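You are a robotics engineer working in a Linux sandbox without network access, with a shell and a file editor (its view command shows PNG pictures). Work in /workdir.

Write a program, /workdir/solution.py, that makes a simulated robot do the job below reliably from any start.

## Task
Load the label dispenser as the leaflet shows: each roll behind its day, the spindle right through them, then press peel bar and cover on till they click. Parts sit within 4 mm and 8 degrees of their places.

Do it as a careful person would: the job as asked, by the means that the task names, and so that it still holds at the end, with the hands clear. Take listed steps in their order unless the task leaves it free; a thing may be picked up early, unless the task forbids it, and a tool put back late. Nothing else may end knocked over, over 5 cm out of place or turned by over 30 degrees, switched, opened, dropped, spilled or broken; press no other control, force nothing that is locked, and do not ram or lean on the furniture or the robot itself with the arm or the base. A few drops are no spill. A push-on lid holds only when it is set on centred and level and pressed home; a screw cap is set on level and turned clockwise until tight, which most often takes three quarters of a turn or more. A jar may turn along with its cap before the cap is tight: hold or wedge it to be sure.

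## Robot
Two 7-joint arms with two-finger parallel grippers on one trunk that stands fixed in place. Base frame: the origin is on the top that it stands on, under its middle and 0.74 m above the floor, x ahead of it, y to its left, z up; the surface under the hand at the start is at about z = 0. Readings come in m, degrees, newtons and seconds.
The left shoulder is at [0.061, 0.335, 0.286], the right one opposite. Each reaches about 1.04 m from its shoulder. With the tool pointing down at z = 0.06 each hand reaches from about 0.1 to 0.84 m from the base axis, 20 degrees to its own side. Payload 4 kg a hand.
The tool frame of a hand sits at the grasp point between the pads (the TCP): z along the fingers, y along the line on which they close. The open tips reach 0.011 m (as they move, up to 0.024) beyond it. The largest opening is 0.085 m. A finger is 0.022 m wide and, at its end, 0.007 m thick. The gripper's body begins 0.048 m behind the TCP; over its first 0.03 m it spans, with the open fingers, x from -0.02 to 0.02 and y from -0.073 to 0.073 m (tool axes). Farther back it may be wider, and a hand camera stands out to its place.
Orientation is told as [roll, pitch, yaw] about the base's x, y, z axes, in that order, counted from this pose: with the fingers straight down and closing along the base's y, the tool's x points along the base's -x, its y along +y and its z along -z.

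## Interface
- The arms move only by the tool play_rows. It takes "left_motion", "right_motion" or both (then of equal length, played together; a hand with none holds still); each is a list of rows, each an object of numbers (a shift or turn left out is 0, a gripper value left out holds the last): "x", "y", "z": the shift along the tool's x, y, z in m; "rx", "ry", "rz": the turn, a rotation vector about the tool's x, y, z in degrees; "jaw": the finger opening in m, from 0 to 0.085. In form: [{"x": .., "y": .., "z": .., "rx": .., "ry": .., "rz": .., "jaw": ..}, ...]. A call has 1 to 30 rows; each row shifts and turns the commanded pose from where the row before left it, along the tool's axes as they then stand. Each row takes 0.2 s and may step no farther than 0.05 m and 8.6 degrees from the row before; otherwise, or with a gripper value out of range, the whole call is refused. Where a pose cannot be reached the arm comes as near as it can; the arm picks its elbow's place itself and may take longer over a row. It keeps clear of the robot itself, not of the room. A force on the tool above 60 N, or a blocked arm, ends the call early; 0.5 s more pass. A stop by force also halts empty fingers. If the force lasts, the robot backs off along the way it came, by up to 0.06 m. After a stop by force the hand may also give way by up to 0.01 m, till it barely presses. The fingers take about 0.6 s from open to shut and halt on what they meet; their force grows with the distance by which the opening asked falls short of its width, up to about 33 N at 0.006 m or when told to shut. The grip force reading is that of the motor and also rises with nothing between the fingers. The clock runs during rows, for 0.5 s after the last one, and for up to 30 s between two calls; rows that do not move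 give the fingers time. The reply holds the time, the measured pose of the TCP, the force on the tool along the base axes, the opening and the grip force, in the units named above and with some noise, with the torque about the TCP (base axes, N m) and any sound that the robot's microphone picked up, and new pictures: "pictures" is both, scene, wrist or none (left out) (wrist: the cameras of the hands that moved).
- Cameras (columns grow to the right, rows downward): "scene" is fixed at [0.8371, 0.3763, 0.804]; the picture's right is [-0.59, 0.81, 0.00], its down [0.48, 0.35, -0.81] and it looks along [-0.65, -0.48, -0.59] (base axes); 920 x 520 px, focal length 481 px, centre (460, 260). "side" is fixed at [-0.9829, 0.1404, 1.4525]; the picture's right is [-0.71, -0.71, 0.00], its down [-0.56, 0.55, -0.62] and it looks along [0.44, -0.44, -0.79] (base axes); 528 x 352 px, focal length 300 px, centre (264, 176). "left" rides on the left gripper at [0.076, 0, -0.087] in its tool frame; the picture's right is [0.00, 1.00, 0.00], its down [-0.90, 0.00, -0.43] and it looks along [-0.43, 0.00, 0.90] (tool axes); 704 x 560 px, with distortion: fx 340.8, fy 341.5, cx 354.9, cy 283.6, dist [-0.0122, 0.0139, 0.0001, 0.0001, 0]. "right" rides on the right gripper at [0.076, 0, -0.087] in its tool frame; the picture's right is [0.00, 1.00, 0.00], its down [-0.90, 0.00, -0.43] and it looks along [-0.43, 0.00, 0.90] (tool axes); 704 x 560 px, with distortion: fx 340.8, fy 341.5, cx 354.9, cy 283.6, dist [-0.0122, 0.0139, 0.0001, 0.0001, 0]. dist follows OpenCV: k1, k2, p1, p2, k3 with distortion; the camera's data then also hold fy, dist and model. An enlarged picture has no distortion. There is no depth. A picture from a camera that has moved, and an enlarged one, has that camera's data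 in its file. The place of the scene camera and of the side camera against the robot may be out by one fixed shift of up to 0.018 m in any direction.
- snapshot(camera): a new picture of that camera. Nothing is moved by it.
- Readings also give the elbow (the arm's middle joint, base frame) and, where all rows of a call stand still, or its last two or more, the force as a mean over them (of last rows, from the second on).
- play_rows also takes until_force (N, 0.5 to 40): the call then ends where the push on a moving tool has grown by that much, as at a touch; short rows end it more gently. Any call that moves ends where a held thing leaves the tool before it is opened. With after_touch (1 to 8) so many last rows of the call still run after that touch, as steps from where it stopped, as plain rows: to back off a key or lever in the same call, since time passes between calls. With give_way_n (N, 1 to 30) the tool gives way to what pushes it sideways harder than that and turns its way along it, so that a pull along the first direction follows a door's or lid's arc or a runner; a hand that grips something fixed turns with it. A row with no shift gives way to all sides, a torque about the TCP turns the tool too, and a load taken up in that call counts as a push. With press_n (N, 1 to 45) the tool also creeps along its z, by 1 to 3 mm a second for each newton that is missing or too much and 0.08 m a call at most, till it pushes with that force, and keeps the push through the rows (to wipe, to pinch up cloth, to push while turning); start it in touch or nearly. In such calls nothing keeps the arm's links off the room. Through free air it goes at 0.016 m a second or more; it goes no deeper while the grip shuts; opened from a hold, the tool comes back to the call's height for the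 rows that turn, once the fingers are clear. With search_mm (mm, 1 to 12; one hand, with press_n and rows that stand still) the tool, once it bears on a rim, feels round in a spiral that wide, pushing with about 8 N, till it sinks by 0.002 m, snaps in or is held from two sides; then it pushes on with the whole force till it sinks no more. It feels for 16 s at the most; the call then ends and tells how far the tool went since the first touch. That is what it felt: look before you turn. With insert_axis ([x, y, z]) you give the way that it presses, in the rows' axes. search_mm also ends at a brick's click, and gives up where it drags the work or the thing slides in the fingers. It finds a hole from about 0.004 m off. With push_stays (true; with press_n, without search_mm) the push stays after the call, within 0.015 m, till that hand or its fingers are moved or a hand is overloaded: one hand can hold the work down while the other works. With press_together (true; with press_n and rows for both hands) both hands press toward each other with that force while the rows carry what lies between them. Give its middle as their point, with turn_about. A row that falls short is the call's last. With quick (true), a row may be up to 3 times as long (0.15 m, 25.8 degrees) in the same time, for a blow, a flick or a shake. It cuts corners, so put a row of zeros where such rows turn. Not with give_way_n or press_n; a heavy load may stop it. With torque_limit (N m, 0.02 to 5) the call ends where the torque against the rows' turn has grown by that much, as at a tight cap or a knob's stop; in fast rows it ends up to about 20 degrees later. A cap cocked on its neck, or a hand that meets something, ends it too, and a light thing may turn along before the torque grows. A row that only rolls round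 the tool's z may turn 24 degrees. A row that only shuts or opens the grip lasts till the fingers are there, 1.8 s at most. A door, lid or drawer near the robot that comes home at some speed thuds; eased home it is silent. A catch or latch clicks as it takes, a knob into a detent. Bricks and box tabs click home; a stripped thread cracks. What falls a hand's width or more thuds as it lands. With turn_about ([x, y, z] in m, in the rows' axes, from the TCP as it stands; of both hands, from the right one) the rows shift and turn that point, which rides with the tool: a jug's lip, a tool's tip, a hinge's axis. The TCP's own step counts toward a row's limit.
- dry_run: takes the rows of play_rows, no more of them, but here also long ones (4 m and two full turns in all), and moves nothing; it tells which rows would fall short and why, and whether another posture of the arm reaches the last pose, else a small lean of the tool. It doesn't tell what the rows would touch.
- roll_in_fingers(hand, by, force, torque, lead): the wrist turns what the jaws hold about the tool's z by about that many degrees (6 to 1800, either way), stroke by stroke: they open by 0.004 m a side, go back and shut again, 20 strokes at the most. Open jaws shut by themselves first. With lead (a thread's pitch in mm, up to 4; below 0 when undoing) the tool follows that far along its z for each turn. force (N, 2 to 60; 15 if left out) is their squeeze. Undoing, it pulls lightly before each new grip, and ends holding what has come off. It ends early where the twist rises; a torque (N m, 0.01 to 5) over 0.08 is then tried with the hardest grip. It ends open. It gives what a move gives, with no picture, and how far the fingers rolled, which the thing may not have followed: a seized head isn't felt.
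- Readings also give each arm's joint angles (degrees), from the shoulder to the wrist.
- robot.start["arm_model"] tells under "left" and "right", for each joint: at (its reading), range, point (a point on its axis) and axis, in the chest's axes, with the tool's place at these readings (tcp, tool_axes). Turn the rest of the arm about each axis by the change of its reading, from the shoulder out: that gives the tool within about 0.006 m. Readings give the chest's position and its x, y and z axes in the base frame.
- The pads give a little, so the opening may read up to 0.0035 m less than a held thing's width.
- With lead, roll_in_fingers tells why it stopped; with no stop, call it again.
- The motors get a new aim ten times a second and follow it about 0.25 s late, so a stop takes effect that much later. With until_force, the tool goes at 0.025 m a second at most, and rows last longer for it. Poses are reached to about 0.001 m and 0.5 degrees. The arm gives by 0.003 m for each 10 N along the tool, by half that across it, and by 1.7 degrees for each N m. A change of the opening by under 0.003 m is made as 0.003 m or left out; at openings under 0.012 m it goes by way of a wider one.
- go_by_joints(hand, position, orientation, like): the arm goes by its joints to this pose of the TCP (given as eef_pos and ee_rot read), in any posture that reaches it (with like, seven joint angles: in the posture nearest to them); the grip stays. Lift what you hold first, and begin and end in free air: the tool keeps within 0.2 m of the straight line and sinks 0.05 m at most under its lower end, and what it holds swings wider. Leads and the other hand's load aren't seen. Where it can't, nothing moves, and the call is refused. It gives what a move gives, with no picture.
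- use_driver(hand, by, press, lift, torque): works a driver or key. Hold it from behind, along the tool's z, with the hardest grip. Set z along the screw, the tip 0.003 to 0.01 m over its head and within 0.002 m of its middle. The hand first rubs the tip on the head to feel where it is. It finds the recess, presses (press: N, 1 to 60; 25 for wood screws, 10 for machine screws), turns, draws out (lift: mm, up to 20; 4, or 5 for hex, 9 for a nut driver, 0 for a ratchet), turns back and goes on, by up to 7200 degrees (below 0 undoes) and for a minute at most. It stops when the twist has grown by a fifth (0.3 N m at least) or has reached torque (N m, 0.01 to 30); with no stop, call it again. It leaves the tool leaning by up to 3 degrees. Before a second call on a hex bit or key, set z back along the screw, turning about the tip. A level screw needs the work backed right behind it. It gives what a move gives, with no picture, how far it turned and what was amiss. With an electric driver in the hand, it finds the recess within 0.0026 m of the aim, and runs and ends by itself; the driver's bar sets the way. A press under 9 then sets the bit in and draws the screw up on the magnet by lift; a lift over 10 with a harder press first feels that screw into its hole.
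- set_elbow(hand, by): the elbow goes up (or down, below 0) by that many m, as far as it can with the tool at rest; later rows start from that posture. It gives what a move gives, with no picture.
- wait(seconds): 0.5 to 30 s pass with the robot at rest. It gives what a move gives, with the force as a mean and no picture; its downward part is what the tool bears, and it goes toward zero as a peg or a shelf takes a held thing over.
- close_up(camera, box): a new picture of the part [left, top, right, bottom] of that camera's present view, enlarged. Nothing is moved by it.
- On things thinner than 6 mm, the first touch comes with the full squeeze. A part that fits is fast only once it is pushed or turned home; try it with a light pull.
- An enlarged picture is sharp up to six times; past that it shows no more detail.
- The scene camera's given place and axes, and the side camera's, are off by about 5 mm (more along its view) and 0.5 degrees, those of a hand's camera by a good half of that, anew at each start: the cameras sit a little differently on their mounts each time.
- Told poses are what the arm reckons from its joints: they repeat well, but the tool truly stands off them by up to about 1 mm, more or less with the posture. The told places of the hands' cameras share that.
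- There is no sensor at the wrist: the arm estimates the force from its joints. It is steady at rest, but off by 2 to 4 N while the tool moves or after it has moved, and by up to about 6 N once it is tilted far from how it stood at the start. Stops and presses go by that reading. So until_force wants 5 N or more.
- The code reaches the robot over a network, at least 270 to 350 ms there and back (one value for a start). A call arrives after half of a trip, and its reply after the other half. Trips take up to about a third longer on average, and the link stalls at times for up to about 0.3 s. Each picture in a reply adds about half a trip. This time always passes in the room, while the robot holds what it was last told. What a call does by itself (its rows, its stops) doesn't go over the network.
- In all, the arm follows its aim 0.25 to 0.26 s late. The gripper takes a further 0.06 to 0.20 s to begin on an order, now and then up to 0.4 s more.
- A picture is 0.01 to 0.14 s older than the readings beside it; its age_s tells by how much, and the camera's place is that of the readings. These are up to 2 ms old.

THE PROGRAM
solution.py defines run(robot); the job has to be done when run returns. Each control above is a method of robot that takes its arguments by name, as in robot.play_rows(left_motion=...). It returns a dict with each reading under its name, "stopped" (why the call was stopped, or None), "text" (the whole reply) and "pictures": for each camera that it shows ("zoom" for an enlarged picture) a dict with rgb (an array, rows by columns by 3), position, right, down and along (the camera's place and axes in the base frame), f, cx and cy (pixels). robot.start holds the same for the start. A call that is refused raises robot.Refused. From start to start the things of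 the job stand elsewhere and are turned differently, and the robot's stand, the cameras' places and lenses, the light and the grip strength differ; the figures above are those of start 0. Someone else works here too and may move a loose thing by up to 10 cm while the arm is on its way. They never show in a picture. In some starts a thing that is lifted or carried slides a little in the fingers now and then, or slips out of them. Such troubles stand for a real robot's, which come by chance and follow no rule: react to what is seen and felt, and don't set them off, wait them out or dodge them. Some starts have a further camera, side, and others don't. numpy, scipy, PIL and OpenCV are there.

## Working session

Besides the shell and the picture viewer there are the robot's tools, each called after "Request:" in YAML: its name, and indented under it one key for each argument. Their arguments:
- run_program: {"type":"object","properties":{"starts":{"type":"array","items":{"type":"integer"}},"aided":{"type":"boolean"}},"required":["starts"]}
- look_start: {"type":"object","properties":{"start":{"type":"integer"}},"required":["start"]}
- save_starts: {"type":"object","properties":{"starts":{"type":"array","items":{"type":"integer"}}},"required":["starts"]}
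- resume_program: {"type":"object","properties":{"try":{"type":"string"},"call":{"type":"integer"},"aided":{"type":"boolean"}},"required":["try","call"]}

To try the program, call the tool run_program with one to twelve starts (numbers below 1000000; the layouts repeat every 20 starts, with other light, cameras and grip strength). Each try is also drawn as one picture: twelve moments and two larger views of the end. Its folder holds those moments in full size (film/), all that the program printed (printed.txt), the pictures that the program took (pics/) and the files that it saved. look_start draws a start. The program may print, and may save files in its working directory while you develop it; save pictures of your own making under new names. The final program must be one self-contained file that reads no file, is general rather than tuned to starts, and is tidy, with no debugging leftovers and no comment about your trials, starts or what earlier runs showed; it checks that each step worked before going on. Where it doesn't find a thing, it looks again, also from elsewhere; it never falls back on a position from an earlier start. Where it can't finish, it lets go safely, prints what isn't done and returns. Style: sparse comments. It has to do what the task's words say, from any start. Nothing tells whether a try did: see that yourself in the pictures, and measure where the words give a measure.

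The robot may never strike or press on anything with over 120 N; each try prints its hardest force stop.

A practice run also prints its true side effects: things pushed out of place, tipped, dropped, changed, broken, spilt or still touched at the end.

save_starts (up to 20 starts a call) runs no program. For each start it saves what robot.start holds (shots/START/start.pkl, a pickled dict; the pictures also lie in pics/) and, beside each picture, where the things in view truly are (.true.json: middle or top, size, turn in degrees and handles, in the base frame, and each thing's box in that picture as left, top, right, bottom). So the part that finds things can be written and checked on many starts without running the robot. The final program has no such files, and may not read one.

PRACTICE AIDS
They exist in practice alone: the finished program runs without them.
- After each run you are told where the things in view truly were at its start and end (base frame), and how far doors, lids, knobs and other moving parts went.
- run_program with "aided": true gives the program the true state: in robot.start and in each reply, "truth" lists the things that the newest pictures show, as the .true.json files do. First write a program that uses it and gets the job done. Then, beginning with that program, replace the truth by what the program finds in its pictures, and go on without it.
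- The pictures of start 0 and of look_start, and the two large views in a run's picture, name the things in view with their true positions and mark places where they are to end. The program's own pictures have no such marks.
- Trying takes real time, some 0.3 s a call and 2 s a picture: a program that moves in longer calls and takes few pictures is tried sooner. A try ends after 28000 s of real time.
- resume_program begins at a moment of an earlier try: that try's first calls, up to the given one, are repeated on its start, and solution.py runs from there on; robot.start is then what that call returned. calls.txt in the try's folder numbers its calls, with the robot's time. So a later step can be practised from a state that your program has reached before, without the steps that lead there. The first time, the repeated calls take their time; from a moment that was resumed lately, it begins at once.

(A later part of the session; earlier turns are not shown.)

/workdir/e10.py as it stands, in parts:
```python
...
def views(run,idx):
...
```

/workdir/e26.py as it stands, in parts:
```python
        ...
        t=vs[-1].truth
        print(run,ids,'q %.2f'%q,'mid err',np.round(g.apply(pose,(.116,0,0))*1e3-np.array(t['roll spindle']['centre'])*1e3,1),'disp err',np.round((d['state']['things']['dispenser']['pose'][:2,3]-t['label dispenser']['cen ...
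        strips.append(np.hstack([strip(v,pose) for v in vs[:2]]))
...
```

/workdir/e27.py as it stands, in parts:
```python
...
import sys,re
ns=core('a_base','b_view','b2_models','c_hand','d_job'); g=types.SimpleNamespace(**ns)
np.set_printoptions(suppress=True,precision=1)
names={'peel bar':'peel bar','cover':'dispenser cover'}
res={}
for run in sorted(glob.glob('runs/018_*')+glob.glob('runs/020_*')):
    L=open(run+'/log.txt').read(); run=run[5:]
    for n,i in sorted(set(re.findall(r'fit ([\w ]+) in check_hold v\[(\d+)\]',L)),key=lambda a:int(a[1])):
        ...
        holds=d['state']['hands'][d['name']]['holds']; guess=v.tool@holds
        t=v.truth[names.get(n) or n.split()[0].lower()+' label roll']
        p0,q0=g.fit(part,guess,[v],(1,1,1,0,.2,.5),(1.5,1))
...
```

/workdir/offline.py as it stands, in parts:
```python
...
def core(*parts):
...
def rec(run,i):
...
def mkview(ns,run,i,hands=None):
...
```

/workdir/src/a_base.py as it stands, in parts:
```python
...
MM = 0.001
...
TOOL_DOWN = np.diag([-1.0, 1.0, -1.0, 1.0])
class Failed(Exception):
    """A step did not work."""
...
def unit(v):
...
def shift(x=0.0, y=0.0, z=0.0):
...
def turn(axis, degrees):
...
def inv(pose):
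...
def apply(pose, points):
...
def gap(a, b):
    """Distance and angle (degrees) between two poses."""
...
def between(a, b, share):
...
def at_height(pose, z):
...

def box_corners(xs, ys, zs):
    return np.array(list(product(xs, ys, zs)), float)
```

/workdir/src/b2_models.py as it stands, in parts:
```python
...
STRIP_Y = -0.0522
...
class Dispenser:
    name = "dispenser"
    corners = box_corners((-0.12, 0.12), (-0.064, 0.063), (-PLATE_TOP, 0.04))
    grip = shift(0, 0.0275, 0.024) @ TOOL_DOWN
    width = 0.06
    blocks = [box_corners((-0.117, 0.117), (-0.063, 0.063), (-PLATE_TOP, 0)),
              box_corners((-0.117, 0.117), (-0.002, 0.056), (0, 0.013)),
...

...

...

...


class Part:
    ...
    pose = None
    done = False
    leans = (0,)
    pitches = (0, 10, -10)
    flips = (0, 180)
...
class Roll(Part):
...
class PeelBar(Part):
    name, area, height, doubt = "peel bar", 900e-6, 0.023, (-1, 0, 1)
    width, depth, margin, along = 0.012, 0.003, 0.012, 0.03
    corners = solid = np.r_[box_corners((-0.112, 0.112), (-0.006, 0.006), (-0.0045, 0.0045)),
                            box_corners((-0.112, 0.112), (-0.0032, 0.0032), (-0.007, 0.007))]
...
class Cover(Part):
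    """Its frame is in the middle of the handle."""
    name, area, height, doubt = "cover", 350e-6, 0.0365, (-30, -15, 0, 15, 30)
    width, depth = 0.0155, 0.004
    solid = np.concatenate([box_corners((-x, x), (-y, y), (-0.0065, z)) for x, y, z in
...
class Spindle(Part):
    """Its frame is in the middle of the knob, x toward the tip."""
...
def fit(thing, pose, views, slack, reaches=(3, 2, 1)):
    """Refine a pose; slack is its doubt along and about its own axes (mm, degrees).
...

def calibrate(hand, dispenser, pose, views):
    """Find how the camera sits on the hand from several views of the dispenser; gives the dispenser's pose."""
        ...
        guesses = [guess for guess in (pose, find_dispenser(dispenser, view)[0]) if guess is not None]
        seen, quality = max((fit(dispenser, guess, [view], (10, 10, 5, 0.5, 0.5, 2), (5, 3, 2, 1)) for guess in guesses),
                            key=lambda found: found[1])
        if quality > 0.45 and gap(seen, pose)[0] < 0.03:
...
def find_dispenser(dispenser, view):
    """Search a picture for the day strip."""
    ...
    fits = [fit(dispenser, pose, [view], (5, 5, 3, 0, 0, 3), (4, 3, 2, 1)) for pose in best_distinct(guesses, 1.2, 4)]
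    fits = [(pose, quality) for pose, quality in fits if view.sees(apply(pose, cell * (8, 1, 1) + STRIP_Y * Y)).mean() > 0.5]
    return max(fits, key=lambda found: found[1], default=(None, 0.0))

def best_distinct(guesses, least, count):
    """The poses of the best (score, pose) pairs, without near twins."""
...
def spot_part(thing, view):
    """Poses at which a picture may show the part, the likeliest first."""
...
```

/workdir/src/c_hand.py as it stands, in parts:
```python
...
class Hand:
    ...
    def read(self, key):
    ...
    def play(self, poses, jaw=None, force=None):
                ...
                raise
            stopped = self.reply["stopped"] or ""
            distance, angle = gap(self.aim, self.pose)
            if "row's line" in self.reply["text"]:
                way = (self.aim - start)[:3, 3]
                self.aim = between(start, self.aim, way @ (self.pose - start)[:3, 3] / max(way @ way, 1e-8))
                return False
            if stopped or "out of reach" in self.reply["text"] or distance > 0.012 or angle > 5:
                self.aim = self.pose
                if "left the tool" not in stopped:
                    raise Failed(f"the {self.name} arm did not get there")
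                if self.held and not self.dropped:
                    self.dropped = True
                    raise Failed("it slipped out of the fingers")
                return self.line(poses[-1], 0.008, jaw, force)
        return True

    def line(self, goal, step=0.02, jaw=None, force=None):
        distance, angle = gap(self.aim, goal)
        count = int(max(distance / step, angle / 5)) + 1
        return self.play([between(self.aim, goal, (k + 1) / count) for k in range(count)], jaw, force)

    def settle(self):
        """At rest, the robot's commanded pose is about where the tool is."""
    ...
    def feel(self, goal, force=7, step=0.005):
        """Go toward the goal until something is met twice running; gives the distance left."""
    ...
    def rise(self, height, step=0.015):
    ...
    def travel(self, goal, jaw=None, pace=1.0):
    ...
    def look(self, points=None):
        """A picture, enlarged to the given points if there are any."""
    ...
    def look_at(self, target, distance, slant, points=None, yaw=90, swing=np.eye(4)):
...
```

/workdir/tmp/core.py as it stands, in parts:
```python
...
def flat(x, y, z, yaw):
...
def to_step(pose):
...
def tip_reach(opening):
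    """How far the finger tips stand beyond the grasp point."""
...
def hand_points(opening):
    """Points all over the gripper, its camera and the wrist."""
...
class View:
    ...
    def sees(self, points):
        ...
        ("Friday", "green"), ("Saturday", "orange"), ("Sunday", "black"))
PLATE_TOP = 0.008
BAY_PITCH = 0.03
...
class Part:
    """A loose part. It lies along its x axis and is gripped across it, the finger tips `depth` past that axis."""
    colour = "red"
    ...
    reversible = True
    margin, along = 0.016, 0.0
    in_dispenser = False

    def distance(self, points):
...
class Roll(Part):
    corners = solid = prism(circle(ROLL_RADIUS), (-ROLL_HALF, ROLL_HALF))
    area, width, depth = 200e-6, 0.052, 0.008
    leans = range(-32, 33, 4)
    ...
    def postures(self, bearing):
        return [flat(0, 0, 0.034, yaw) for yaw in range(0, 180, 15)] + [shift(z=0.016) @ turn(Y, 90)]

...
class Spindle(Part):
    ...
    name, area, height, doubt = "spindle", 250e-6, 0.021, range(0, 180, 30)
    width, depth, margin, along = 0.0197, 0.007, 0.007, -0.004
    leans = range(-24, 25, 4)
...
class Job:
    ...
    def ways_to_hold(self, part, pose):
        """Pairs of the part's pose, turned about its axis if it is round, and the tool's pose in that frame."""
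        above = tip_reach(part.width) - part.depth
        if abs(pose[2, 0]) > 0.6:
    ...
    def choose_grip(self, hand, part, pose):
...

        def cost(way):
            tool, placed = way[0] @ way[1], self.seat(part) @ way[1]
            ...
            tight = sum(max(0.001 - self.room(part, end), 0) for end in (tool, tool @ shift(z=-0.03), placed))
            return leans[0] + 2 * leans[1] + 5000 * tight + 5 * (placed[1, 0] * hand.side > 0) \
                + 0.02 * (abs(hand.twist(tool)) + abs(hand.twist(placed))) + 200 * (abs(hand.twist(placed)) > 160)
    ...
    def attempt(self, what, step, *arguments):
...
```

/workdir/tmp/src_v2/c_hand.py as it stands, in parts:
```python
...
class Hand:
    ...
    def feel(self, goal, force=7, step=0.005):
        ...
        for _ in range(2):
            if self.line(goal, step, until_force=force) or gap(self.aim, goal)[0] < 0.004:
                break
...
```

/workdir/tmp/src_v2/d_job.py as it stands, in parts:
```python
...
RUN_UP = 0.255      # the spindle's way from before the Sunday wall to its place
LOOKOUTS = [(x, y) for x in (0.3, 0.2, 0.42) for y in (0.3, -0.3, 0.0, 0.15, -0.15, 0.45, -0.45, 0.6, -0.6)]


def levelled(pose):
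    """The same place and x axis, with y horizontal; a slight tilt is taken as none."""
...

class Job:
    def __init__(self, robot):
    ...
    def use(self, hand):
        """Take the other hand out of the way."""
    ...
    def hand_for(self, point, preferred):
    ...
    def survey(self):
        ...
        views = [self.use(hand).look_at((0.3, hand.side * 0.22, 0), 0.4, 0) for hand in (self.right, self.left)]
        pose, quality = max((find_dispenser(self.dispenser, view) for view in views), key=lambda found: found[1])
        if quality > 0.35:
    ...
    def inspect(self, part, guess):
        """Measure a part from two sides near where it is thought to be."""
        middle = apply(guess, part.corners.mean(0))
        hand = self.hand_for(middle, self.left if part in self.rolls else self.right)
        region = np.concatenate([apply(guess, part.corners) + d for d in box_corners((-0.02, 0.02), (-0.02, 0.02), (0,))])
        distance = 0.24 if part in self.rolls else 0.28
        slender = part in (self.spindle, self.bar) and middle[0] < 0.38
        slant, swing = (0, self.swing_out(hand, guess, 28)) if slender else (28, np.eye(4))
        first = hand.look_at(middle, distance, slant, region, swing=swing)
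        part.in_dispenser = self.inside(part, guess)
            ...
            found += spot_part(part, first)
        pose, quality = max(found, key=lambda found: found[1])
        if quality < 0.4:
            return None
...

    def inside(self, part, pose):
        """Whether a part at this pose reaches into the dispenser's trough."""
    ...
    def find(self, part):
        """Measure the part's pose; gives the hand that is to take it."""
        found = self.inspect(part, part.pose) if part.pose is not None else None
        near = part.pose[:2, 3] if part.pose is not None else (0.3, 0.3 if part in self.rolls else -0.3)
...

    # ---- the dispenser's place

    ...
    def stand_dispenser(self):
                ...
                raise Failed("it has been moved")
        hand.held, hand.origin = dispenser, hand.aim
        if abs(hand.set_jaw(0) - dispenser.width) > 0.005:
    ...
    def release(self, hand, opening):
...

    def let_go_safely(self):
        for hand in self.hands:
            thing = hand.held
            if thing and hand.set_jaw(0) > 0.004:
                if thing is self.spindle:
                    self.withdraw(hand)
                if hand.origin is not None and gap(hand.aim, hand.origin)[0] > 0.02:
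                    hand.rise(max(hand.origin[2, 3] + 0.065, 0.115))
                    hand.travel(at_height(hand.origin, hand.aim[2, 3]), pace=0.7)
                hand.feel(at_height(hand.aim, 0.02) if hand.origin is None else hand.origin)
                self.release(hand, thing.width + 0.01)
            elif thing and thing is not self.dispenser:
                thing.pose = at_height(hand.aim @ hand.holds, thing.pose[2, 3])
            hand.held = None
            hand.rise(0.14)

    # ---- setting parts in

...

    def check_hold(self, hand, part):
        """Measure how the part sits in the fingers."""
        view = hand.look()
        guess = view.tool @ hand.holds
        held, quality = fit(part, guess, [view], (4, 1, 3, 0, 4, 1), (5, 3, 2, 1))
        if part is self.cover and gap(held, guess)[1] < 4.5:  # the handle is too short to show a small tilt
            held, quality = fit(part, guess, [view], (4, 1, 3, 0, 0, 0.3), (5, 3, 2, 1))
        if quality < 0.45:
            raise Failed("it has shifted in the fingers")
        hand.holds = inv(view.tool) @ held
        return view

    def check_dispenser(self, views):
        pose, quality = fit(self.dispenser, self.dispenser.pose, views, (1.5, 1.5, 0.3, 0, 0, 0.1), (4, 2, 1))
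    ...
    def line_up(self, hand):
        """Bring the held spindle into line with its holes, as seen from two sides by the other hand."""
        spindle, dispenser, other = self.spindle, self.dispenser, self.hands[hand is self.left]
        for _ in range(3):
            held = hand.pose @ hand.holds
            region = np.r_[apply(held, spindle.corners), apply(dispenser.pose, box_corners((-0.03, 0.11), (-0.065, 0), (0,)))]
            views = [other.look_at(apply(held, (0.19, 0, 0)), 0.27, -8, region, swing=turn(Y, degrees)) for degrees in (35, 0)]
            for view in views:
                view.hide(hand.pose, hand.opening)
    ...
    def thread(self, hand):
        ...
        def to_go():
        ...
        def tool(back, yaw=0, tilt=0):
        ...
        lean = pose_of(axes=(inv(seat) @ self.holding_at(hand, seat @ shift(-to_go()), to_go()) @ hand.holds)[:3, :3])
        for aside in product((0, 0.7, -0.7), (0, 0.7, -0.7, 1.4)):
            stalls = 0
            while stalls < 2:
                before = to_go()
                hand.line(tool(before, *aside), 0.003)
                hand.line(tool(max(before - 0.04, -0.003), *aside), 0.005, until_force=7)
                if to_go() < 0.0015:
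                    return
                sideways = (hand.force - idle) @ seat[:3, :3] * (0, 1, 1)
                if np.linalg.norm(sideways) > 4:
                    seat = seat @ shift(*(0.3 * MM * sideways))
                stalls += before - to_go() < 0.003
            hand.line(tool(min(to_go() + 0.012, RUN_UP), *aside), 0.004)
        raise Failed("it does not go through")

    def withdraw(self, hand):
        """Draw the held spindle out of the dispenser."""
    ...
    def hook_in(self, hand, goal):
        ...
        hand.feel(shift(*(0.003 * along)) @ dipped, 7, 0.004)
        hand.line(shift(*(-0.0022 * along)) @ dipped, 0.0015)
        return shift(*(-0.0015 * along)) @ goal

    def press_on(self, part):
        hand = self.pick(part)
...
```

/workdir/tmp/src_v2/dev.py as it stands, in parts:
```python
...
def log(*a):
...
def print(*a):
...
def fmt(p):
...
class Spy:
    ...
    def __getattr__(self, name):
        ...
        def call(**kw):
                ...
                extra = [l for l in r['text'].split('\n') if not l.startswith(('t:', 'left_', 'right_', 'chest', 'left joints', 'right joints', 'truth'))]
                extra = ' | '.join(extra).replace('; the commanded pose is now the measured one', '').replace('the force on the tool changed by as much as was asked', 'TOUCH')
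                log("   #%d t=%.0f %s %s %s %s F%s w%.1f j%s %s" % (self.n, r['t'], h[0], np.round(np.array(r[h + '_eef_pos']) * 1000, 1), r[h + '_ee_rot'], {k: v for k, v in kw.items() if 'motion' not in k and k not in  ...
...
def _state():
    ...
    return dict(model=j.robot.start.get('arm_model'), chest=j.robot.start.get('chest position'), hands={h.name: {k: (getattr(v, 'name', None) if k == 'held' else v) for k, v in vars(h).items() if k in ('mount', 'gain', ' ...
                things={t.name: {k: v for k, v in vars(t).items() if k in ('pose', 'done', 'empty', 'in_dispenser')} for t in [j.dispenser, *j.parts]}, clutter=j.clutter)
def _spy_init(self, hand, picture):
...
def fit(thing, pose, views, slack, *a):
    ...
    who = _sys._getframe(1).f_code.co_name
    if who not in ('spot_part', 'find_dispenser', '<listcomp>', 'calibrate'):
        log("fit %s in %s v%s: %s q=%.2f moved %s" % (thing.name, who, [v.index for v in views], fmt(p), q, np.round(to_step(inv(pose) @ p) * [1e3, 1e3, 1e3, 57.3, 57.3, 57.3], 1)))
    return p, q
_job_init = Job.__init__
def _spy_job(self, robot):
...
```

```bash
cd /workdir && python3 - <<'EOF'
def sub(s,a,b,n=1):
    assert s.count(a)>=1,a
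    return s.replace(a,b) if n==0 else s.replace(a,b,n)
def block(s,a,b,new):
    i=s.index(a); j=s.index(b,i); return s[:i]+new+s[j:]

p='src/c_hand.py'; s=open(p).read()
s=block(s,'''            stopped = self.reply["stopped"] or ""''','''    def line(self''','''            stopped = self.reply["stopped"] or ""
            distance, angle = gap(self.aim, self.pose)
            touched = "row's line" in self.reply["text"]
            short = not touched and (stopped or "out of reach" in self.reply["text"] or distance > 0.012 or angle > 5)
            if touched:
                way = (self.aim - start)[:3, 3]
                self.aim = between(start, self.aim, way @ (self.pose - start)[:3, 3] / max(way @ way, 1e-8))
            elif short:
                self.aim = self.pose
            if self.held and ("left the tool" in stopped or self.opening < 0.004):
                self.held.pose = at_height(self.aim @ self.holds, self.held.pose[2, 3])
                self.held = None
                raise Failed("it slipped out of the fingers")
            if "left the tool" in stopped:
                return self.line(poses[-1], 0.008, jaw, force)
            if short:
                raise Failed(f"the {self.name} arm did not get there")
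            if touched:
                return False
        return True

''')
open(p,'w').write(s)

p='src/b2_models.py'; s=open(p).read()
s=sub(s,'grip = shift(0, 0.0275, 0.024) @ TOOL_DOWN','grip = shift(0, 0.0275, 0.0215) @ TOOL_DOWN')
s=sub(s,'''def calibrate(hand''','''def best(fits):
    return max(fits, key=lambda found: found[1], default=(None, 0.0))


def fit_in_depth(part, pose, views):
    """Fit a part to two views, from starts that the first view cannot tell apart."""
    def lowered(pose):
        return [shift(*(d * MM * unit(pose[:3, 3] - views[0].eye))) @ pose for d in (-24, -16, -8, 8, 16, 24)]

    def tilted(pose):
        axis = unit(np.cross(X, apply(inv(pose), views[0].eye)))
        return [pose @ turn(axis, degrees) for degrees in (-18, -12, -6, 6, 12, 18)]

    def slid(pose):
        return [pose @ shift(d * MM) for d in (-27, -18, -9, 9, 18, 27)]

    found = None, 0.0
    for vary in (lambda pose: [pose], lowered, tilted, slid, lowered, tilted, slid):
        if found[1] < 0.93:
            found = best([found, *(fit(part, levelled(start) @ turn(X, roll), views, (6, 6, 8, 0, 5, 5), (6, 4, 2, 1.5))
                                   for start in vary(pose) for roll in part.rolls)])
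            pose = found[0] if found[1] > 0.5 else pose
    return found


def calibrate(hand''')
s=sub(s,'''        seen, quality = max((fit(dispenser, guess, [view], (10, 10, 5, 0.5, 0.5, 2), (5, 3, 2, 1)) for guess in guesses),
                            key=lambda found: found[1])''','''        seen, quality = best(fit(dispenser, guess, [view], (10, 10, 5, 0.5, 0.5, 2), (5, 3, 2, 1)) for guess in guesses)''')
s=sub(s,'''    fits = [(pose, quality) for pose, quality in fits if view.sees(apply(pose, cell * (8, 1, 1) + STRIP_Y * Y)).mean() > 0.5]
    return max(fits, key=lambda found: found[1], default=(None, 0.0))''','''    return best(found for found in fits if view.sees(apply(found[0], cell * (8, 1, 1) + STRIP_Y * Y)).mean() > 0.5)''')
s=sub(s,'''    leans = (0,)
''','''    leans = rolls = (0,)
''')
s=sub(s,'''    width, depth, margin, along = 0.012, 0.003, 0.012, 0.03
''','''    width, depth, margin, along = 0.012, 0.01, 0.012, 0.03
    rolls = (0, 90)
''')
s=sub(s,'width, depth = 0.0155, 0.004','width, depth = 0.0155, 0.0055')
open(p,'w').write(s)

p='src/d_job.py'; s=open(p).read()
i=s.index('def levelled'); j=s.index('class Job')
moved=s[i:j]; s=s[:i]+s[j:]
a=open('src/a_base.py').read(); a=sub(a,'def box_corners',moved+'def box_corners'); open('src/a_base.py','w').write(a)
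s=sub(s,'max((find_dispenser(self.dispenser, view) for view in views), key=lambda found: found[1])','best(find_dispenser(self.dispenser, view) for view in views)')
s=s.replace('until_force=','force=')
s=sub(s,'hand.held, hand.origin = dispenser, hand.aim','hand.held, hand.origin, hand.holds = dispenser, hand.aim, inv(grip)')
s=block(s,'    def let_go_safely','    # ---- setting parts in','''    def let_go_safely(self):
        for hand in self.hands:
            thing = hand.held
            if thing:
                if thing is self.spindle:
                    self.withdraw(hand)
                if hand.origin is not None and gap(hand.aim, hand.origin)[0] > 0.02:
                    hand.rise(max(hand.origin[2, 3] + 0.065, 0.115))
                    hand.travel(at_height(hand.origin, hand.aim[2, 3]), pace=0.7)
                hand.feel(at_height(hand.aim, 0.02) if hand.origin is None else hand.origin)
                self.release(hand, thing.width + 0.01)
            hand.rise(0.14)

''')
s=block(s,'    def check_hold','    def check_dispenser','''    def check_hold(self, hand, part):
        """Measure how the part sits in the fingers: it may have slid and, if the picture clearly says so, tilted."""
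        view = hand.look()
        slid = [view.tool @ shift(z=slide * MM) @ hand.holds for slide in (0, 4, 8, 12)]
        straight, tilted = (best(fit(part, guess, [view], (4, 1, 3, 0, tilt, 0.5), (4, 3, 2, 1)) for guess in slid)
                            for tilt in (0, 4))
        held, quality = tilted if tilted[1] > straight[1] + 0.2 else straight
        if quality < 0.45:
            raise Failed("it has shifted in the fingers")
        hand.holds = inv(view.tool) @ held
        return view

''')
s=sub(s,'''            held = hand.pose @ hand.holds
            region''','''            hand.settle()
            held = hand.pose @ hand.holds
            region''')
s=sub(s,'''            views = [other.look_at(apply(held, (0.19, 0, 0)), 0.27, -8, region, swing=turn(Y, degrees)) for degrees in (35, 0)]''',
'''            views = [other.look_at(apply(held, (0.19, 0, 0)), 0.27, -8, region, swing=turn(Y, degrees))
                     for degrees in (39, 26, 13, 0)]''')
s=sub(s,"as seen from two sides by the other hand","as seen from several sides by the other hand")
s=block(s,'        for aside in product((0, 0.7','        raise Failed("it does not go through")','''        for aside in product((0, 0.7, -0.7), (0, 0.7, -0.7, 1.4)):
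            stalls = 0
            while stalls < 2:
                before = to_go()
                end, step = next(stretch for stretch in THREADING if stretch[0] < before - 0.002)
                hand.line(tool(before, *aside), 0.003)
                hand.line(tool(end, *aside), 0.0015 if stalls or any(aside) else step, force=7)
                stalls += before - to_go() < 0.0015
                if to_go() < (0.0045 if stalls else 0.001):
                    return
                sideways = (hand.force - idle) @ seat[:3, :3] * (0, 1, 1)
                if np.linalg.norm(sideways) > 4:
                    seat = seat @ shift(*(0.3 * MM * sideways))
            hand.line(tool(min(to_go() + 0.012, RUN_UP), *aside), 0.004)
''')
s=sub(s,'LOOKOUTS =','''# Stretches of that way, as the distance left and the step: slow into the two walls.
THREADING = ((0.24, 0.004), (0.222, 0.0015), (0.18, 0.005), (0.14, 0.005), (0.1, 0.005), (0.06, 0.005), (0.018, 0.005),
             (-0.003, 0.0015), (-1, 0.0015))
LOOKOUTS =''')
s=sub(s,'''        hand.line(shift(*(-0.0022 * along)) @ dipped, 0.0015)
        return shift(*(-0.0015 * along)) @ goal''','''        hand.line(shift(*(-0.0022 * along)) @ dipped, 0.0015)
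        goal = shift(*(-0.0015 * along)) @ goal
        hand.line(at_height(goal, hand.aim[2, 3]), 0.0015)
        return goal''')
s=block(s,'''        pose, quality = max(found, key=lambda found: found[1])
        if quality < 0.4:''','    def inside(','''        pose, quality = best(found)
        if quality < 0.4:
            return None, 0.0
        second = hand.look_at(apply(pose, part.corners.mean(0)), distance, 0, around(pose))
        part.in_dispenser = self.inside(part, pose)
        pose, quality = fit_in_depth(part, pose, [first, second])
        return (hand, pose), quality

''')
s=sub(s,'''        region = np.concatenate([apply(guess, part.corners) + d for d in box_corners((-0.02, 0.02), (-0.02, 0.02), (0,))])
''','')
s=sub(s,'''        middle = apply(guess, part.corners.mean(0))
''','''        def around(pose):
            return np.concatenate([apply(pose, part.corners) + d for d in box_corners((-0.02, 0.02), (-0.02, 0.02), (0,))])

        middle = apply(guess, part.corners.mean(0))
''')
s=sub(s,'first = hand.look_at(middle, distance, slant, region, swing=swing)','first = hand.look_at(middle, distance, slant, around(guess), swing=swing)')
s=block(s,'''        found = self.inspect(part, part.pose) if''','''    # ---- the dispenser's place''','''        found = self.inspect(part, part.pose) if part.pose is not None else (None, 0.0)
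        near = part.pose[:2, 3] if part.pose is not None else (0.3, 0.3 if part in self.rolls else -0.3)
        spots, tried = [near, *sorted(LOOKOUTS, key=lambda spot: np.hypot(*np.subtract(spot, near)))], []
        for count, spot in enumerate(spots):
            if found[1] > (0.7 if count < 6 else 0.55):
                break
            spot = np.r_[spot, 0.02]
            hand = self.hand_for(spot, self.left if part in self.rolls else self.right)
            view = hand.look_at(spot, 0.36, 15, spot + box_corners((-0.15, 0.15), (-0.17, 0.17), (0,)))
            for other in self.parts:
                if other is not part and other.pose is None and (other in self.rolls) == (part in self.rolls):
                    other.pose = next((pose for pose, quality in spot_part(other, view) if quality > 0.5), None)
            for pose in best_distinct([(quality, pose) for pose, quality in spot_part(part, view)], 0.3, 2):
                if found[1] <= 0.7 and sum(gap(pose, other)[0] < 0.03 for other in tried) < 2:
                    tried.append(pose)
                    found = best([found, self.inspect(part, pose)])
        if found[1] < 0.5:
            raise Failed("it is not to be seen")
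        hand, pose = found[0]
        part.pose, part.on_side = levelled(pose), abs(pose[2, 1]) > 0.7
        part.in_dispenser = self.inside(part, pose)
        return self.use(hand)

''')
open(p,'w').write(s)
EOF
cat > e29.py <<'EOF'
from offline import *
import sys,re,time
ns=core('a_base','b_view','b2_models','c_hand','d_job'); g=types.SimpleNamespace(**ns)
np.set_printoptions(suppress=True,precision=1)
names={'peel bar':'peel bar','cover':'dispenser cover','spindle':'roll spindle'}
res={}
for run in sorted(sum((glob.glob(f'runs/{a}*') for a in sys.argv[1:]),[])):
    L=open(run+'/log.txt').read(); run=run[5:]
    for n,i,j in sorted(set(re.findall(r'fit ([\w ]+) in (?:inspect|<genexpr>) v\[(\d+), (\d+)\]',L)),key=lambda a:int(a[1])):
        i,j=int(i),int(j); d=rec(run,j); v=[mkview(ns,run,k) for k in (i,j)]
        part=g.PeelBar() if n=='peel bar' else g.Cover() if n=='cover' else g.Spindle() if n=='spindle' else g.Roll([x[0] for x in g.DAYS].index(n.split()[0]))
        t=v[1].truth[names.get(n) or n.split()[0].lower()+' label roll']
        p0,q0=g.best(g.spot_part(part,v[0]))
        if p0 is None: print(run,i,n,'none'); continue
        t0=time.time(); p,q=g.fit_in_depth(part,p0,v); t0=time.time()-t0
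        if p is None: print(run,i,n,'none2'); continue
        c=lambda p:(g.apply(p,(0.116 if n=='spindle' else 0,0,-0.0105 if n=='cover' else 0))-t['centre'])*1e3
        res.setdefault(n,[]).append((q,t0,*c(p)))
        if q<0.8 or abs(c(p)).max()>3.5: print(run,i,n,'%.2f'%q0,'%.2f'%q,c(p),'tilt %.1f side %.1f'%(np.degrees(np.arcsin(p[2,0])),p[2,1]),t['tilt'],t['foot_top_z'])
for n,r in res.items(): r=np.array(r); print(n,len(r),np.round(np.median(r,0),2).tolist())
EOF
time python3 e29.py 020_ 018_
```

```text
018_start4 61 spindle 0.96 0.88 [-0.9  0.5 -3.6] tilt -0.9 side 0.0 90 [0.009, 0.033]
020_start0 103 cover 0.52 0.50 [-131.7   90.3   -6.3] tilt -7.4 side 0.0 180 [0.0, 0.035]
020_start0 106 cover 0.52 0.51 [-133.1   90.8    6.6] tilt 0.7 side -0.0 180 [0.0, 0.035]
020_start0 110 cover 0.56 0.55 [-130.1   91.2    5.6] tilt -9.3 side -0.0 180 [0.0, 0.035]
020_start0 113 cover 0.48 0.42 [-134.7   91.     8.4] tilt 11.6 side -0.0 180 [0.0, 0.035]
020_start0 116 cover 0.59 0.94 [  0.4   3.  -13.8] tilt -17.2 side 0.0 180 [0.0, 0.035]
020_start0 118 cover 0.52 0.53 [-133.    91.1    7.9] tilt 0.3 side -0.0 180 [0.0, 0.035]
020_start0 121 cover 0.52 0.54 [-132.9   91.     7.8] tilt -0.4 side -0.0 180 [0.0, 0.035]
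020_start0 124 cover 0.59 0.95 [  0.3   3.1 -14. ] tilt -17.4 side 0.0 180 [0.0, 0.035]
020_start0 128 cover 0.61 0.86 [ -0.1   3.2 -13.9] tilt -17.0 side 0.0 180 [0.0, 0.035]
020_start8 83 cover 1.00 0.72 [ 0.7  0.3 -1.4] tilt 1.1 side -0.0 0 [0.008, 0.043]
020_start9 74 peel bar 0.81 0.76 [-0.9 -2.  -4.1] tilt 6.6 side 1.0 90 [0.0, 0.037]
020_start9 176 peel bar 0.78 0.81 [-0.6  1.2 -3.9] tilt 6.6 side 1.0 90 [0.0, 0.037]
020_start9 227 peel bar 0.76 0.76 [-1.   1.2 -4.4] tilt 6.5 side 1.0 90 [0.0, 0.037]
Monday roll 12 [0.88, 1.2, 0.22, 0.4, -0.03]
Tuesday roll 12 [0.88, 1.25, 0.09, 0.32, 0.18]
Wednesday roll 13 [0.85, 1.22, 0.32, 0.57, 0.59]
Thursday roll 12 [0.86, 1.24, 0.16, 0.5, 0.36]
Friday roll 12 [0.84, 1.22, 0.14, 0.39, 0.47]
Saturday roll 14 [0.87, 1.24, 0.37, 0.54, 0.64]
Sunday roll 13 [0.86, 1.23, 0.38, 0.43, 0.46]
spindle 15 [0.88, 2.18, -0.06, 0.48, -1.47]
peel bar 58 [0.95, 0.45, -0.47, 0.21, -2.07]
cover 22 [0.94, 0.16, -0.11, 0.75, -1.78]
real	3m35.741s
user	3m35.258s
sys	0m0.424s
```

```bash
cd /workdir && cat > ed.py <<'EOF'
def sub(s,a,b,n=1):
    assert s.count(a)>=1,a
    return s.replace(a,b) if n==0 else s.replace(a,b,n)
def block(s,a,b,new):
    i=s.index(a); j=s.index(b,i); return s[:i]+new+s[j:]
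class F:
    def __init__(self,n): self.p=f'src/{n}.py'; self.s=open(self.p).read()
    def __enter__(self): return self
    def __exit__(self,*a):
        if a[0] is None: open(self.p,'w').write(self.s)
    def sub(self,a,b,n=1): self.s=sub(self.s,a,b,n)
    def block(self,a,b,new): self.s=block(self.s,a,b,new)
EOF
python3 - <<'EOF'
from ed import *
with F('b2_models') as f:
    f.sub('if found[1] < 0.93:','if found[1] < part.sure:')
    f.sub('''    margin, along = 0.016, 0.0
    in_dispenser = False''','''    margin, along = 0.016, 0.0
    sure = 0.8
    in_dispenser = on_side = False''')
    f.sub('the finger tips `depth` past that axis','the finger tips `depths` past that axis')
    f.sub('area, width, depth = 200e-6, 0.052, 0.008','area, width, depths = 200e-6, 0.052, (0.0115, 0.008)')
    f.sub('''width, depth, margin, along = 0.012, 0.01, 0.012, 0.03
    rolls = (0, 90)''','''width, depths, margin, along = 0.012, (0.0105, 0.007, 0.005, 0.003), 0.012, 0.03
    rolls, sure = (0, 90), 0.93''')
    f.sub('width, depth = 0.0155, 0.0055','width, depths = 0.0155, (0.0055,)')
    f.sub('width, depth, margin, along = 0.0197, 0.007, 0.007, -0.004','width, depths, margin, along = 0.0197, (0.007,), 0.007, -0.004')
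with F('d_job') as f:
    f.block('        above = tip_reach(part.width) - part.depth','        def cost(way):','''        heights = tip_reach(part.width) - np.array(part.depths)
        if abs(pose[2, 0]) > 0.6:
            return [(pose @ turn(Z, end) @ turn(X, lean),
                     shift(0.003 * np.sign(pitch)) @ turn(Y, pitch) @ turn(Z, flip) @ shift(z=heights[-1] + 0.004) @ TOOL_DOWN)
                    for end, lean, pitch, flip in product((0, 180), range(0, 360, 15), (38, -38), part.flips)]
        if part.reversible and (inv(self.seat(part)) @ pose)[0, 0] < 0:
            pose = pose @ turn(Z, 180)
        return [(pose @ turn(X, lean), turn(Y, pitch) @ turn(Z, flip) @ shift(-part.along, 0, height) @ TOOL_DOWN)
                for lean, pitch, flip, height in product(part.leans, part.pitches, part.flips, heights)]

    def choose_grip(self, hand, part, pose):
        cradled = abs(pose[2, 3] - part.height) < 0.005 and abs(pose[2, 0]) < 0.04
        floor = BOARD_TOP + 0.002 if cradled else apply(pose, part.corners)[:, 2].min()
        points = hand_points(part.width)

''')
    f.sub('''return leans[0] + 2 * leans[1] + 5000 * tight +''','''return leans[0] + 2 * leans[1] + 5000 * tight + 1500 * np.linalg.norm(way[1][1:3, 3]) +''')
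with F('b2_models') as f:
    f.sub('PLATE_TOP = 0.008','PLATE_TOP, BOARD_TOP = 0.008, 0.006')
    f.sub('area, width, depths = 200e-6, 0.052,','area, height, width, depths = 200e-6, 0.034, 0.052,')
    f.sub('flat(0, 0, 0.034, yaw)','flat(0, 0, self.height, yaw)')
with F('dev') as f:
    f.sub("('spot_part', 'find_dispenser', '<listcomp>', 'calibrate')","('spot_part', 'find_dispenser', '<listcomp>', '<genexpr>', 'calibrate')")
    f.sub("_job_init = Job.__init__",'''_fid = fit_in_depth
def fit_in_depth(thing, pose, views):
    p, q = _fid(thing, pose, views)
    log("fit %s in inspect v%s: %s side %.1f q=%.2f" % (thing.name, [v.index for v in views], fmt(p) if p is not None else None, p[2, 1] if p is not None else 0, q))
    return p, q
_ch = Job.check_hold
def _spy_hold(self, hand, part):
    before = hand.holds
    v = _ch(self, hand, part)
    log("fit %s in check_hold v[%d]: %s slid %s" % (part.name, v.index, fmt(v.tool @ hand.holds), np.round(to_step(inv(before) @ hand.holds) * [1e3, 1e3, 1e3, 57.3, 57.3, 57.3], 1)))
    return v
Job.check_hold = _spy_hold
_job_init = Job.__init__''')
    f.sub("'empty', 'in_dispenser')","'empty', 'in_dispenser', 'on_side')")
    f.sub(".replace('; the commanded pose is now the measured one', '')",".replace('; the commanded pose is now the measured one', ' (measured)')")
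EOF
cat > x.py <<'EOF'
def experiment(job, robot):
    for h in job.hands: h.aim = h.pose
    job.attempt("bar", job.press_on, job.bar)
    job.attempt("cover", job.press_on, job.cover)
EOF
python3 mk.py 020_start9 68 x.py; grep -n "view 6[6-9]\|view 70\|inspect" runs/020_start9/log.txt | sed -n 14,26p | cut -c1-120
```

```text
state at call 248
252:fit Sunday roll in inspect v[52, 53]: [331.7 287.2  33.9] yaw 96.63 tilt 0.18 q=0.86 moved [ 0.1 -0.  -0.3 -0.   0.1
294:fit spindle in inspect v[61]: [ 306.8 -386.    14.8] yaw 92.10 tilt 0.55 q=0.94 moved [-1.2  2.1 -1.5 -0.  -0.3 -0.3
297:fit spindle in inspect v[61, 62]: [ 308.8 -384.    18.6] yaw 92.57 tilt -0.29 q=0.88 moved [ 1.9 -2.1  3.8 -0.   0.8
313:   view 66 (call 226)
332:   view 67 (call 243)
338:   view 68 (call 248)
342:   view 69 (call 250)
343:fit peel bar in inspect v[69]: [ 339.  -263.9   20.9] yaw -87.08 tilt 1.02 q=1.00 moved [ 0.2  0.8  1.8 -0.   0.4  0
345:   view 70 (call 252)
346:fit peel bar in inspect v[69, 70]: [ 338.4 -264.9   20. ] yaw -87.64 tilt -0.04 q=0.94 moved [ 0.9 -0.6 -1.  -0.   1
366:fit peel bar in inspect v[74]: [ 288.7 -132.7   20. ] yaw -88.41 tilt 0.49 q=0.00 moved [0. 0. 0. 0. 0. 0.]
369:fit peel bar in inspect v[74, 75]: [ 328.4 -170.4   33.7] yaw -96.81 tilt -4.36 q=0.31 moved [ 0.1 -2.9 -7.3  0.   6
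374:fit peel bar in inspect v[77]: [ 333.4 -153.8   36.9] yaw -94.93 tilt 1.32 q=0.71 moved [-3.5  9.6  5.8  0.  -2.1 -2
```

Request:
resume_program:
  try: "020_start9"
  call: 248
  aided: true

```text
start 9: the program crashed; ended at 703 s after 123 calls; force stops 0; side effects: dots bar is still touched; picture: runs/021_start9/film.png
truly, at the start (base frame, m): label dispenser middle [0.262, 0.038, 0.032], turned -102.0 degrees; monday label roll middle [0.237, 0.305, 0.034], turned 7.0 degrees; tuesday label roll middle [0.332, 0.231, 0.034], turned 7.0 degrees; wednesday label roll middle [0.313, 0.398, 0.034], turned 7.0 degrees; thursday label roll middle [0.244, 0.249, 0.034], turned 7.0 degrees; friday label roll middle [0.319, 0.342, 0.034], turned 7.0 degrees; saturday label roll middle [0.231, 0.36, 0.034], turned 7.0 degrees; sunday label roll middle [0.326, 0.287, 0.034], turned 7.0 degrees; roll spindle middle [0.304, -0.269, 0.021], turned -178.0 degrees; peel bar middle [0.338, -0.265, 0.023], turned -88.0 degrees; dispenser cover middle [0.405, -0.263, 0.025], turned -88.0 degrees; label dispenser leaflet middle [0.546, 0.143, 0.133], turned -86.0 degrees; parts rest middle [0.363, -0.264, 0.01], turned -88.0 degrees; roll board middle [0.28, 0.31, 0.007], turned -83.0 degrees
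truly, at the end (base frame, m): label dispenser middle [0.256, 0.03, 0.032], turned -90.0 degrees; monday label roll middle [0.283, 0.119, 0.035], turned 0.0 degrees; tuesday label roll middle [0.283, 0.089, 0.035], turned 0.0 degrees; wednesday label roll middle [0.283, 0.059, 0.035], turned -175.0 degrees; thursday label roll middle [0.283, 0.029, 0.035], turned 0.0 degrees; friday label roll middle [0.283, -0.001, 0.035], turned -175.0 degrees; saturday label roll middle [0.282, -0.031, 0.035], turned 0.0 degrees; sunday label roll middle [0.282, -0.061, 0.035], turned -175.0 degrees; roll spindle middle [0.283, 0.016, 0.034], turned 180.0 degrees; peel bar middle [0.227, 0.028, 0.029], turned -90.0 degrees; dispenser cover middle [0.405, -0.263, 0.025], turned -88.0 degrees; roll board middle [0.286, 0.31, 0.007], turned -83.0 degrees; label dispenser leaflet middle [0.546, 0.143, 0.133], turned -86.0 degrees; parts rest middle [0.363, -0.264, 0.01], turned -88.0 degrees
bar: it slipped out of the fingers
bar: it slipped out of the fingers
bar: it does not go down on its place
bar: it does not go down on its place
bar: the right arm did not get there
Traceback (most recent call last):
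  File "solution.py", line 1527, in run
    experiment(job, robot)
    ~~~~~~~~~~^^^^^^^^^^^^
  File "solution.py", line 1539, in experiment
    job.attempt("bar", job.press_on, job.bar)
    ~~~~~~~~~~~^^^^^^^^^^^^^^^^^^^^^^^^^^^^^^
  File "solution.py", line 1388, in attempt
    raise Failed(what)
<run_path>.Failed: bar
```

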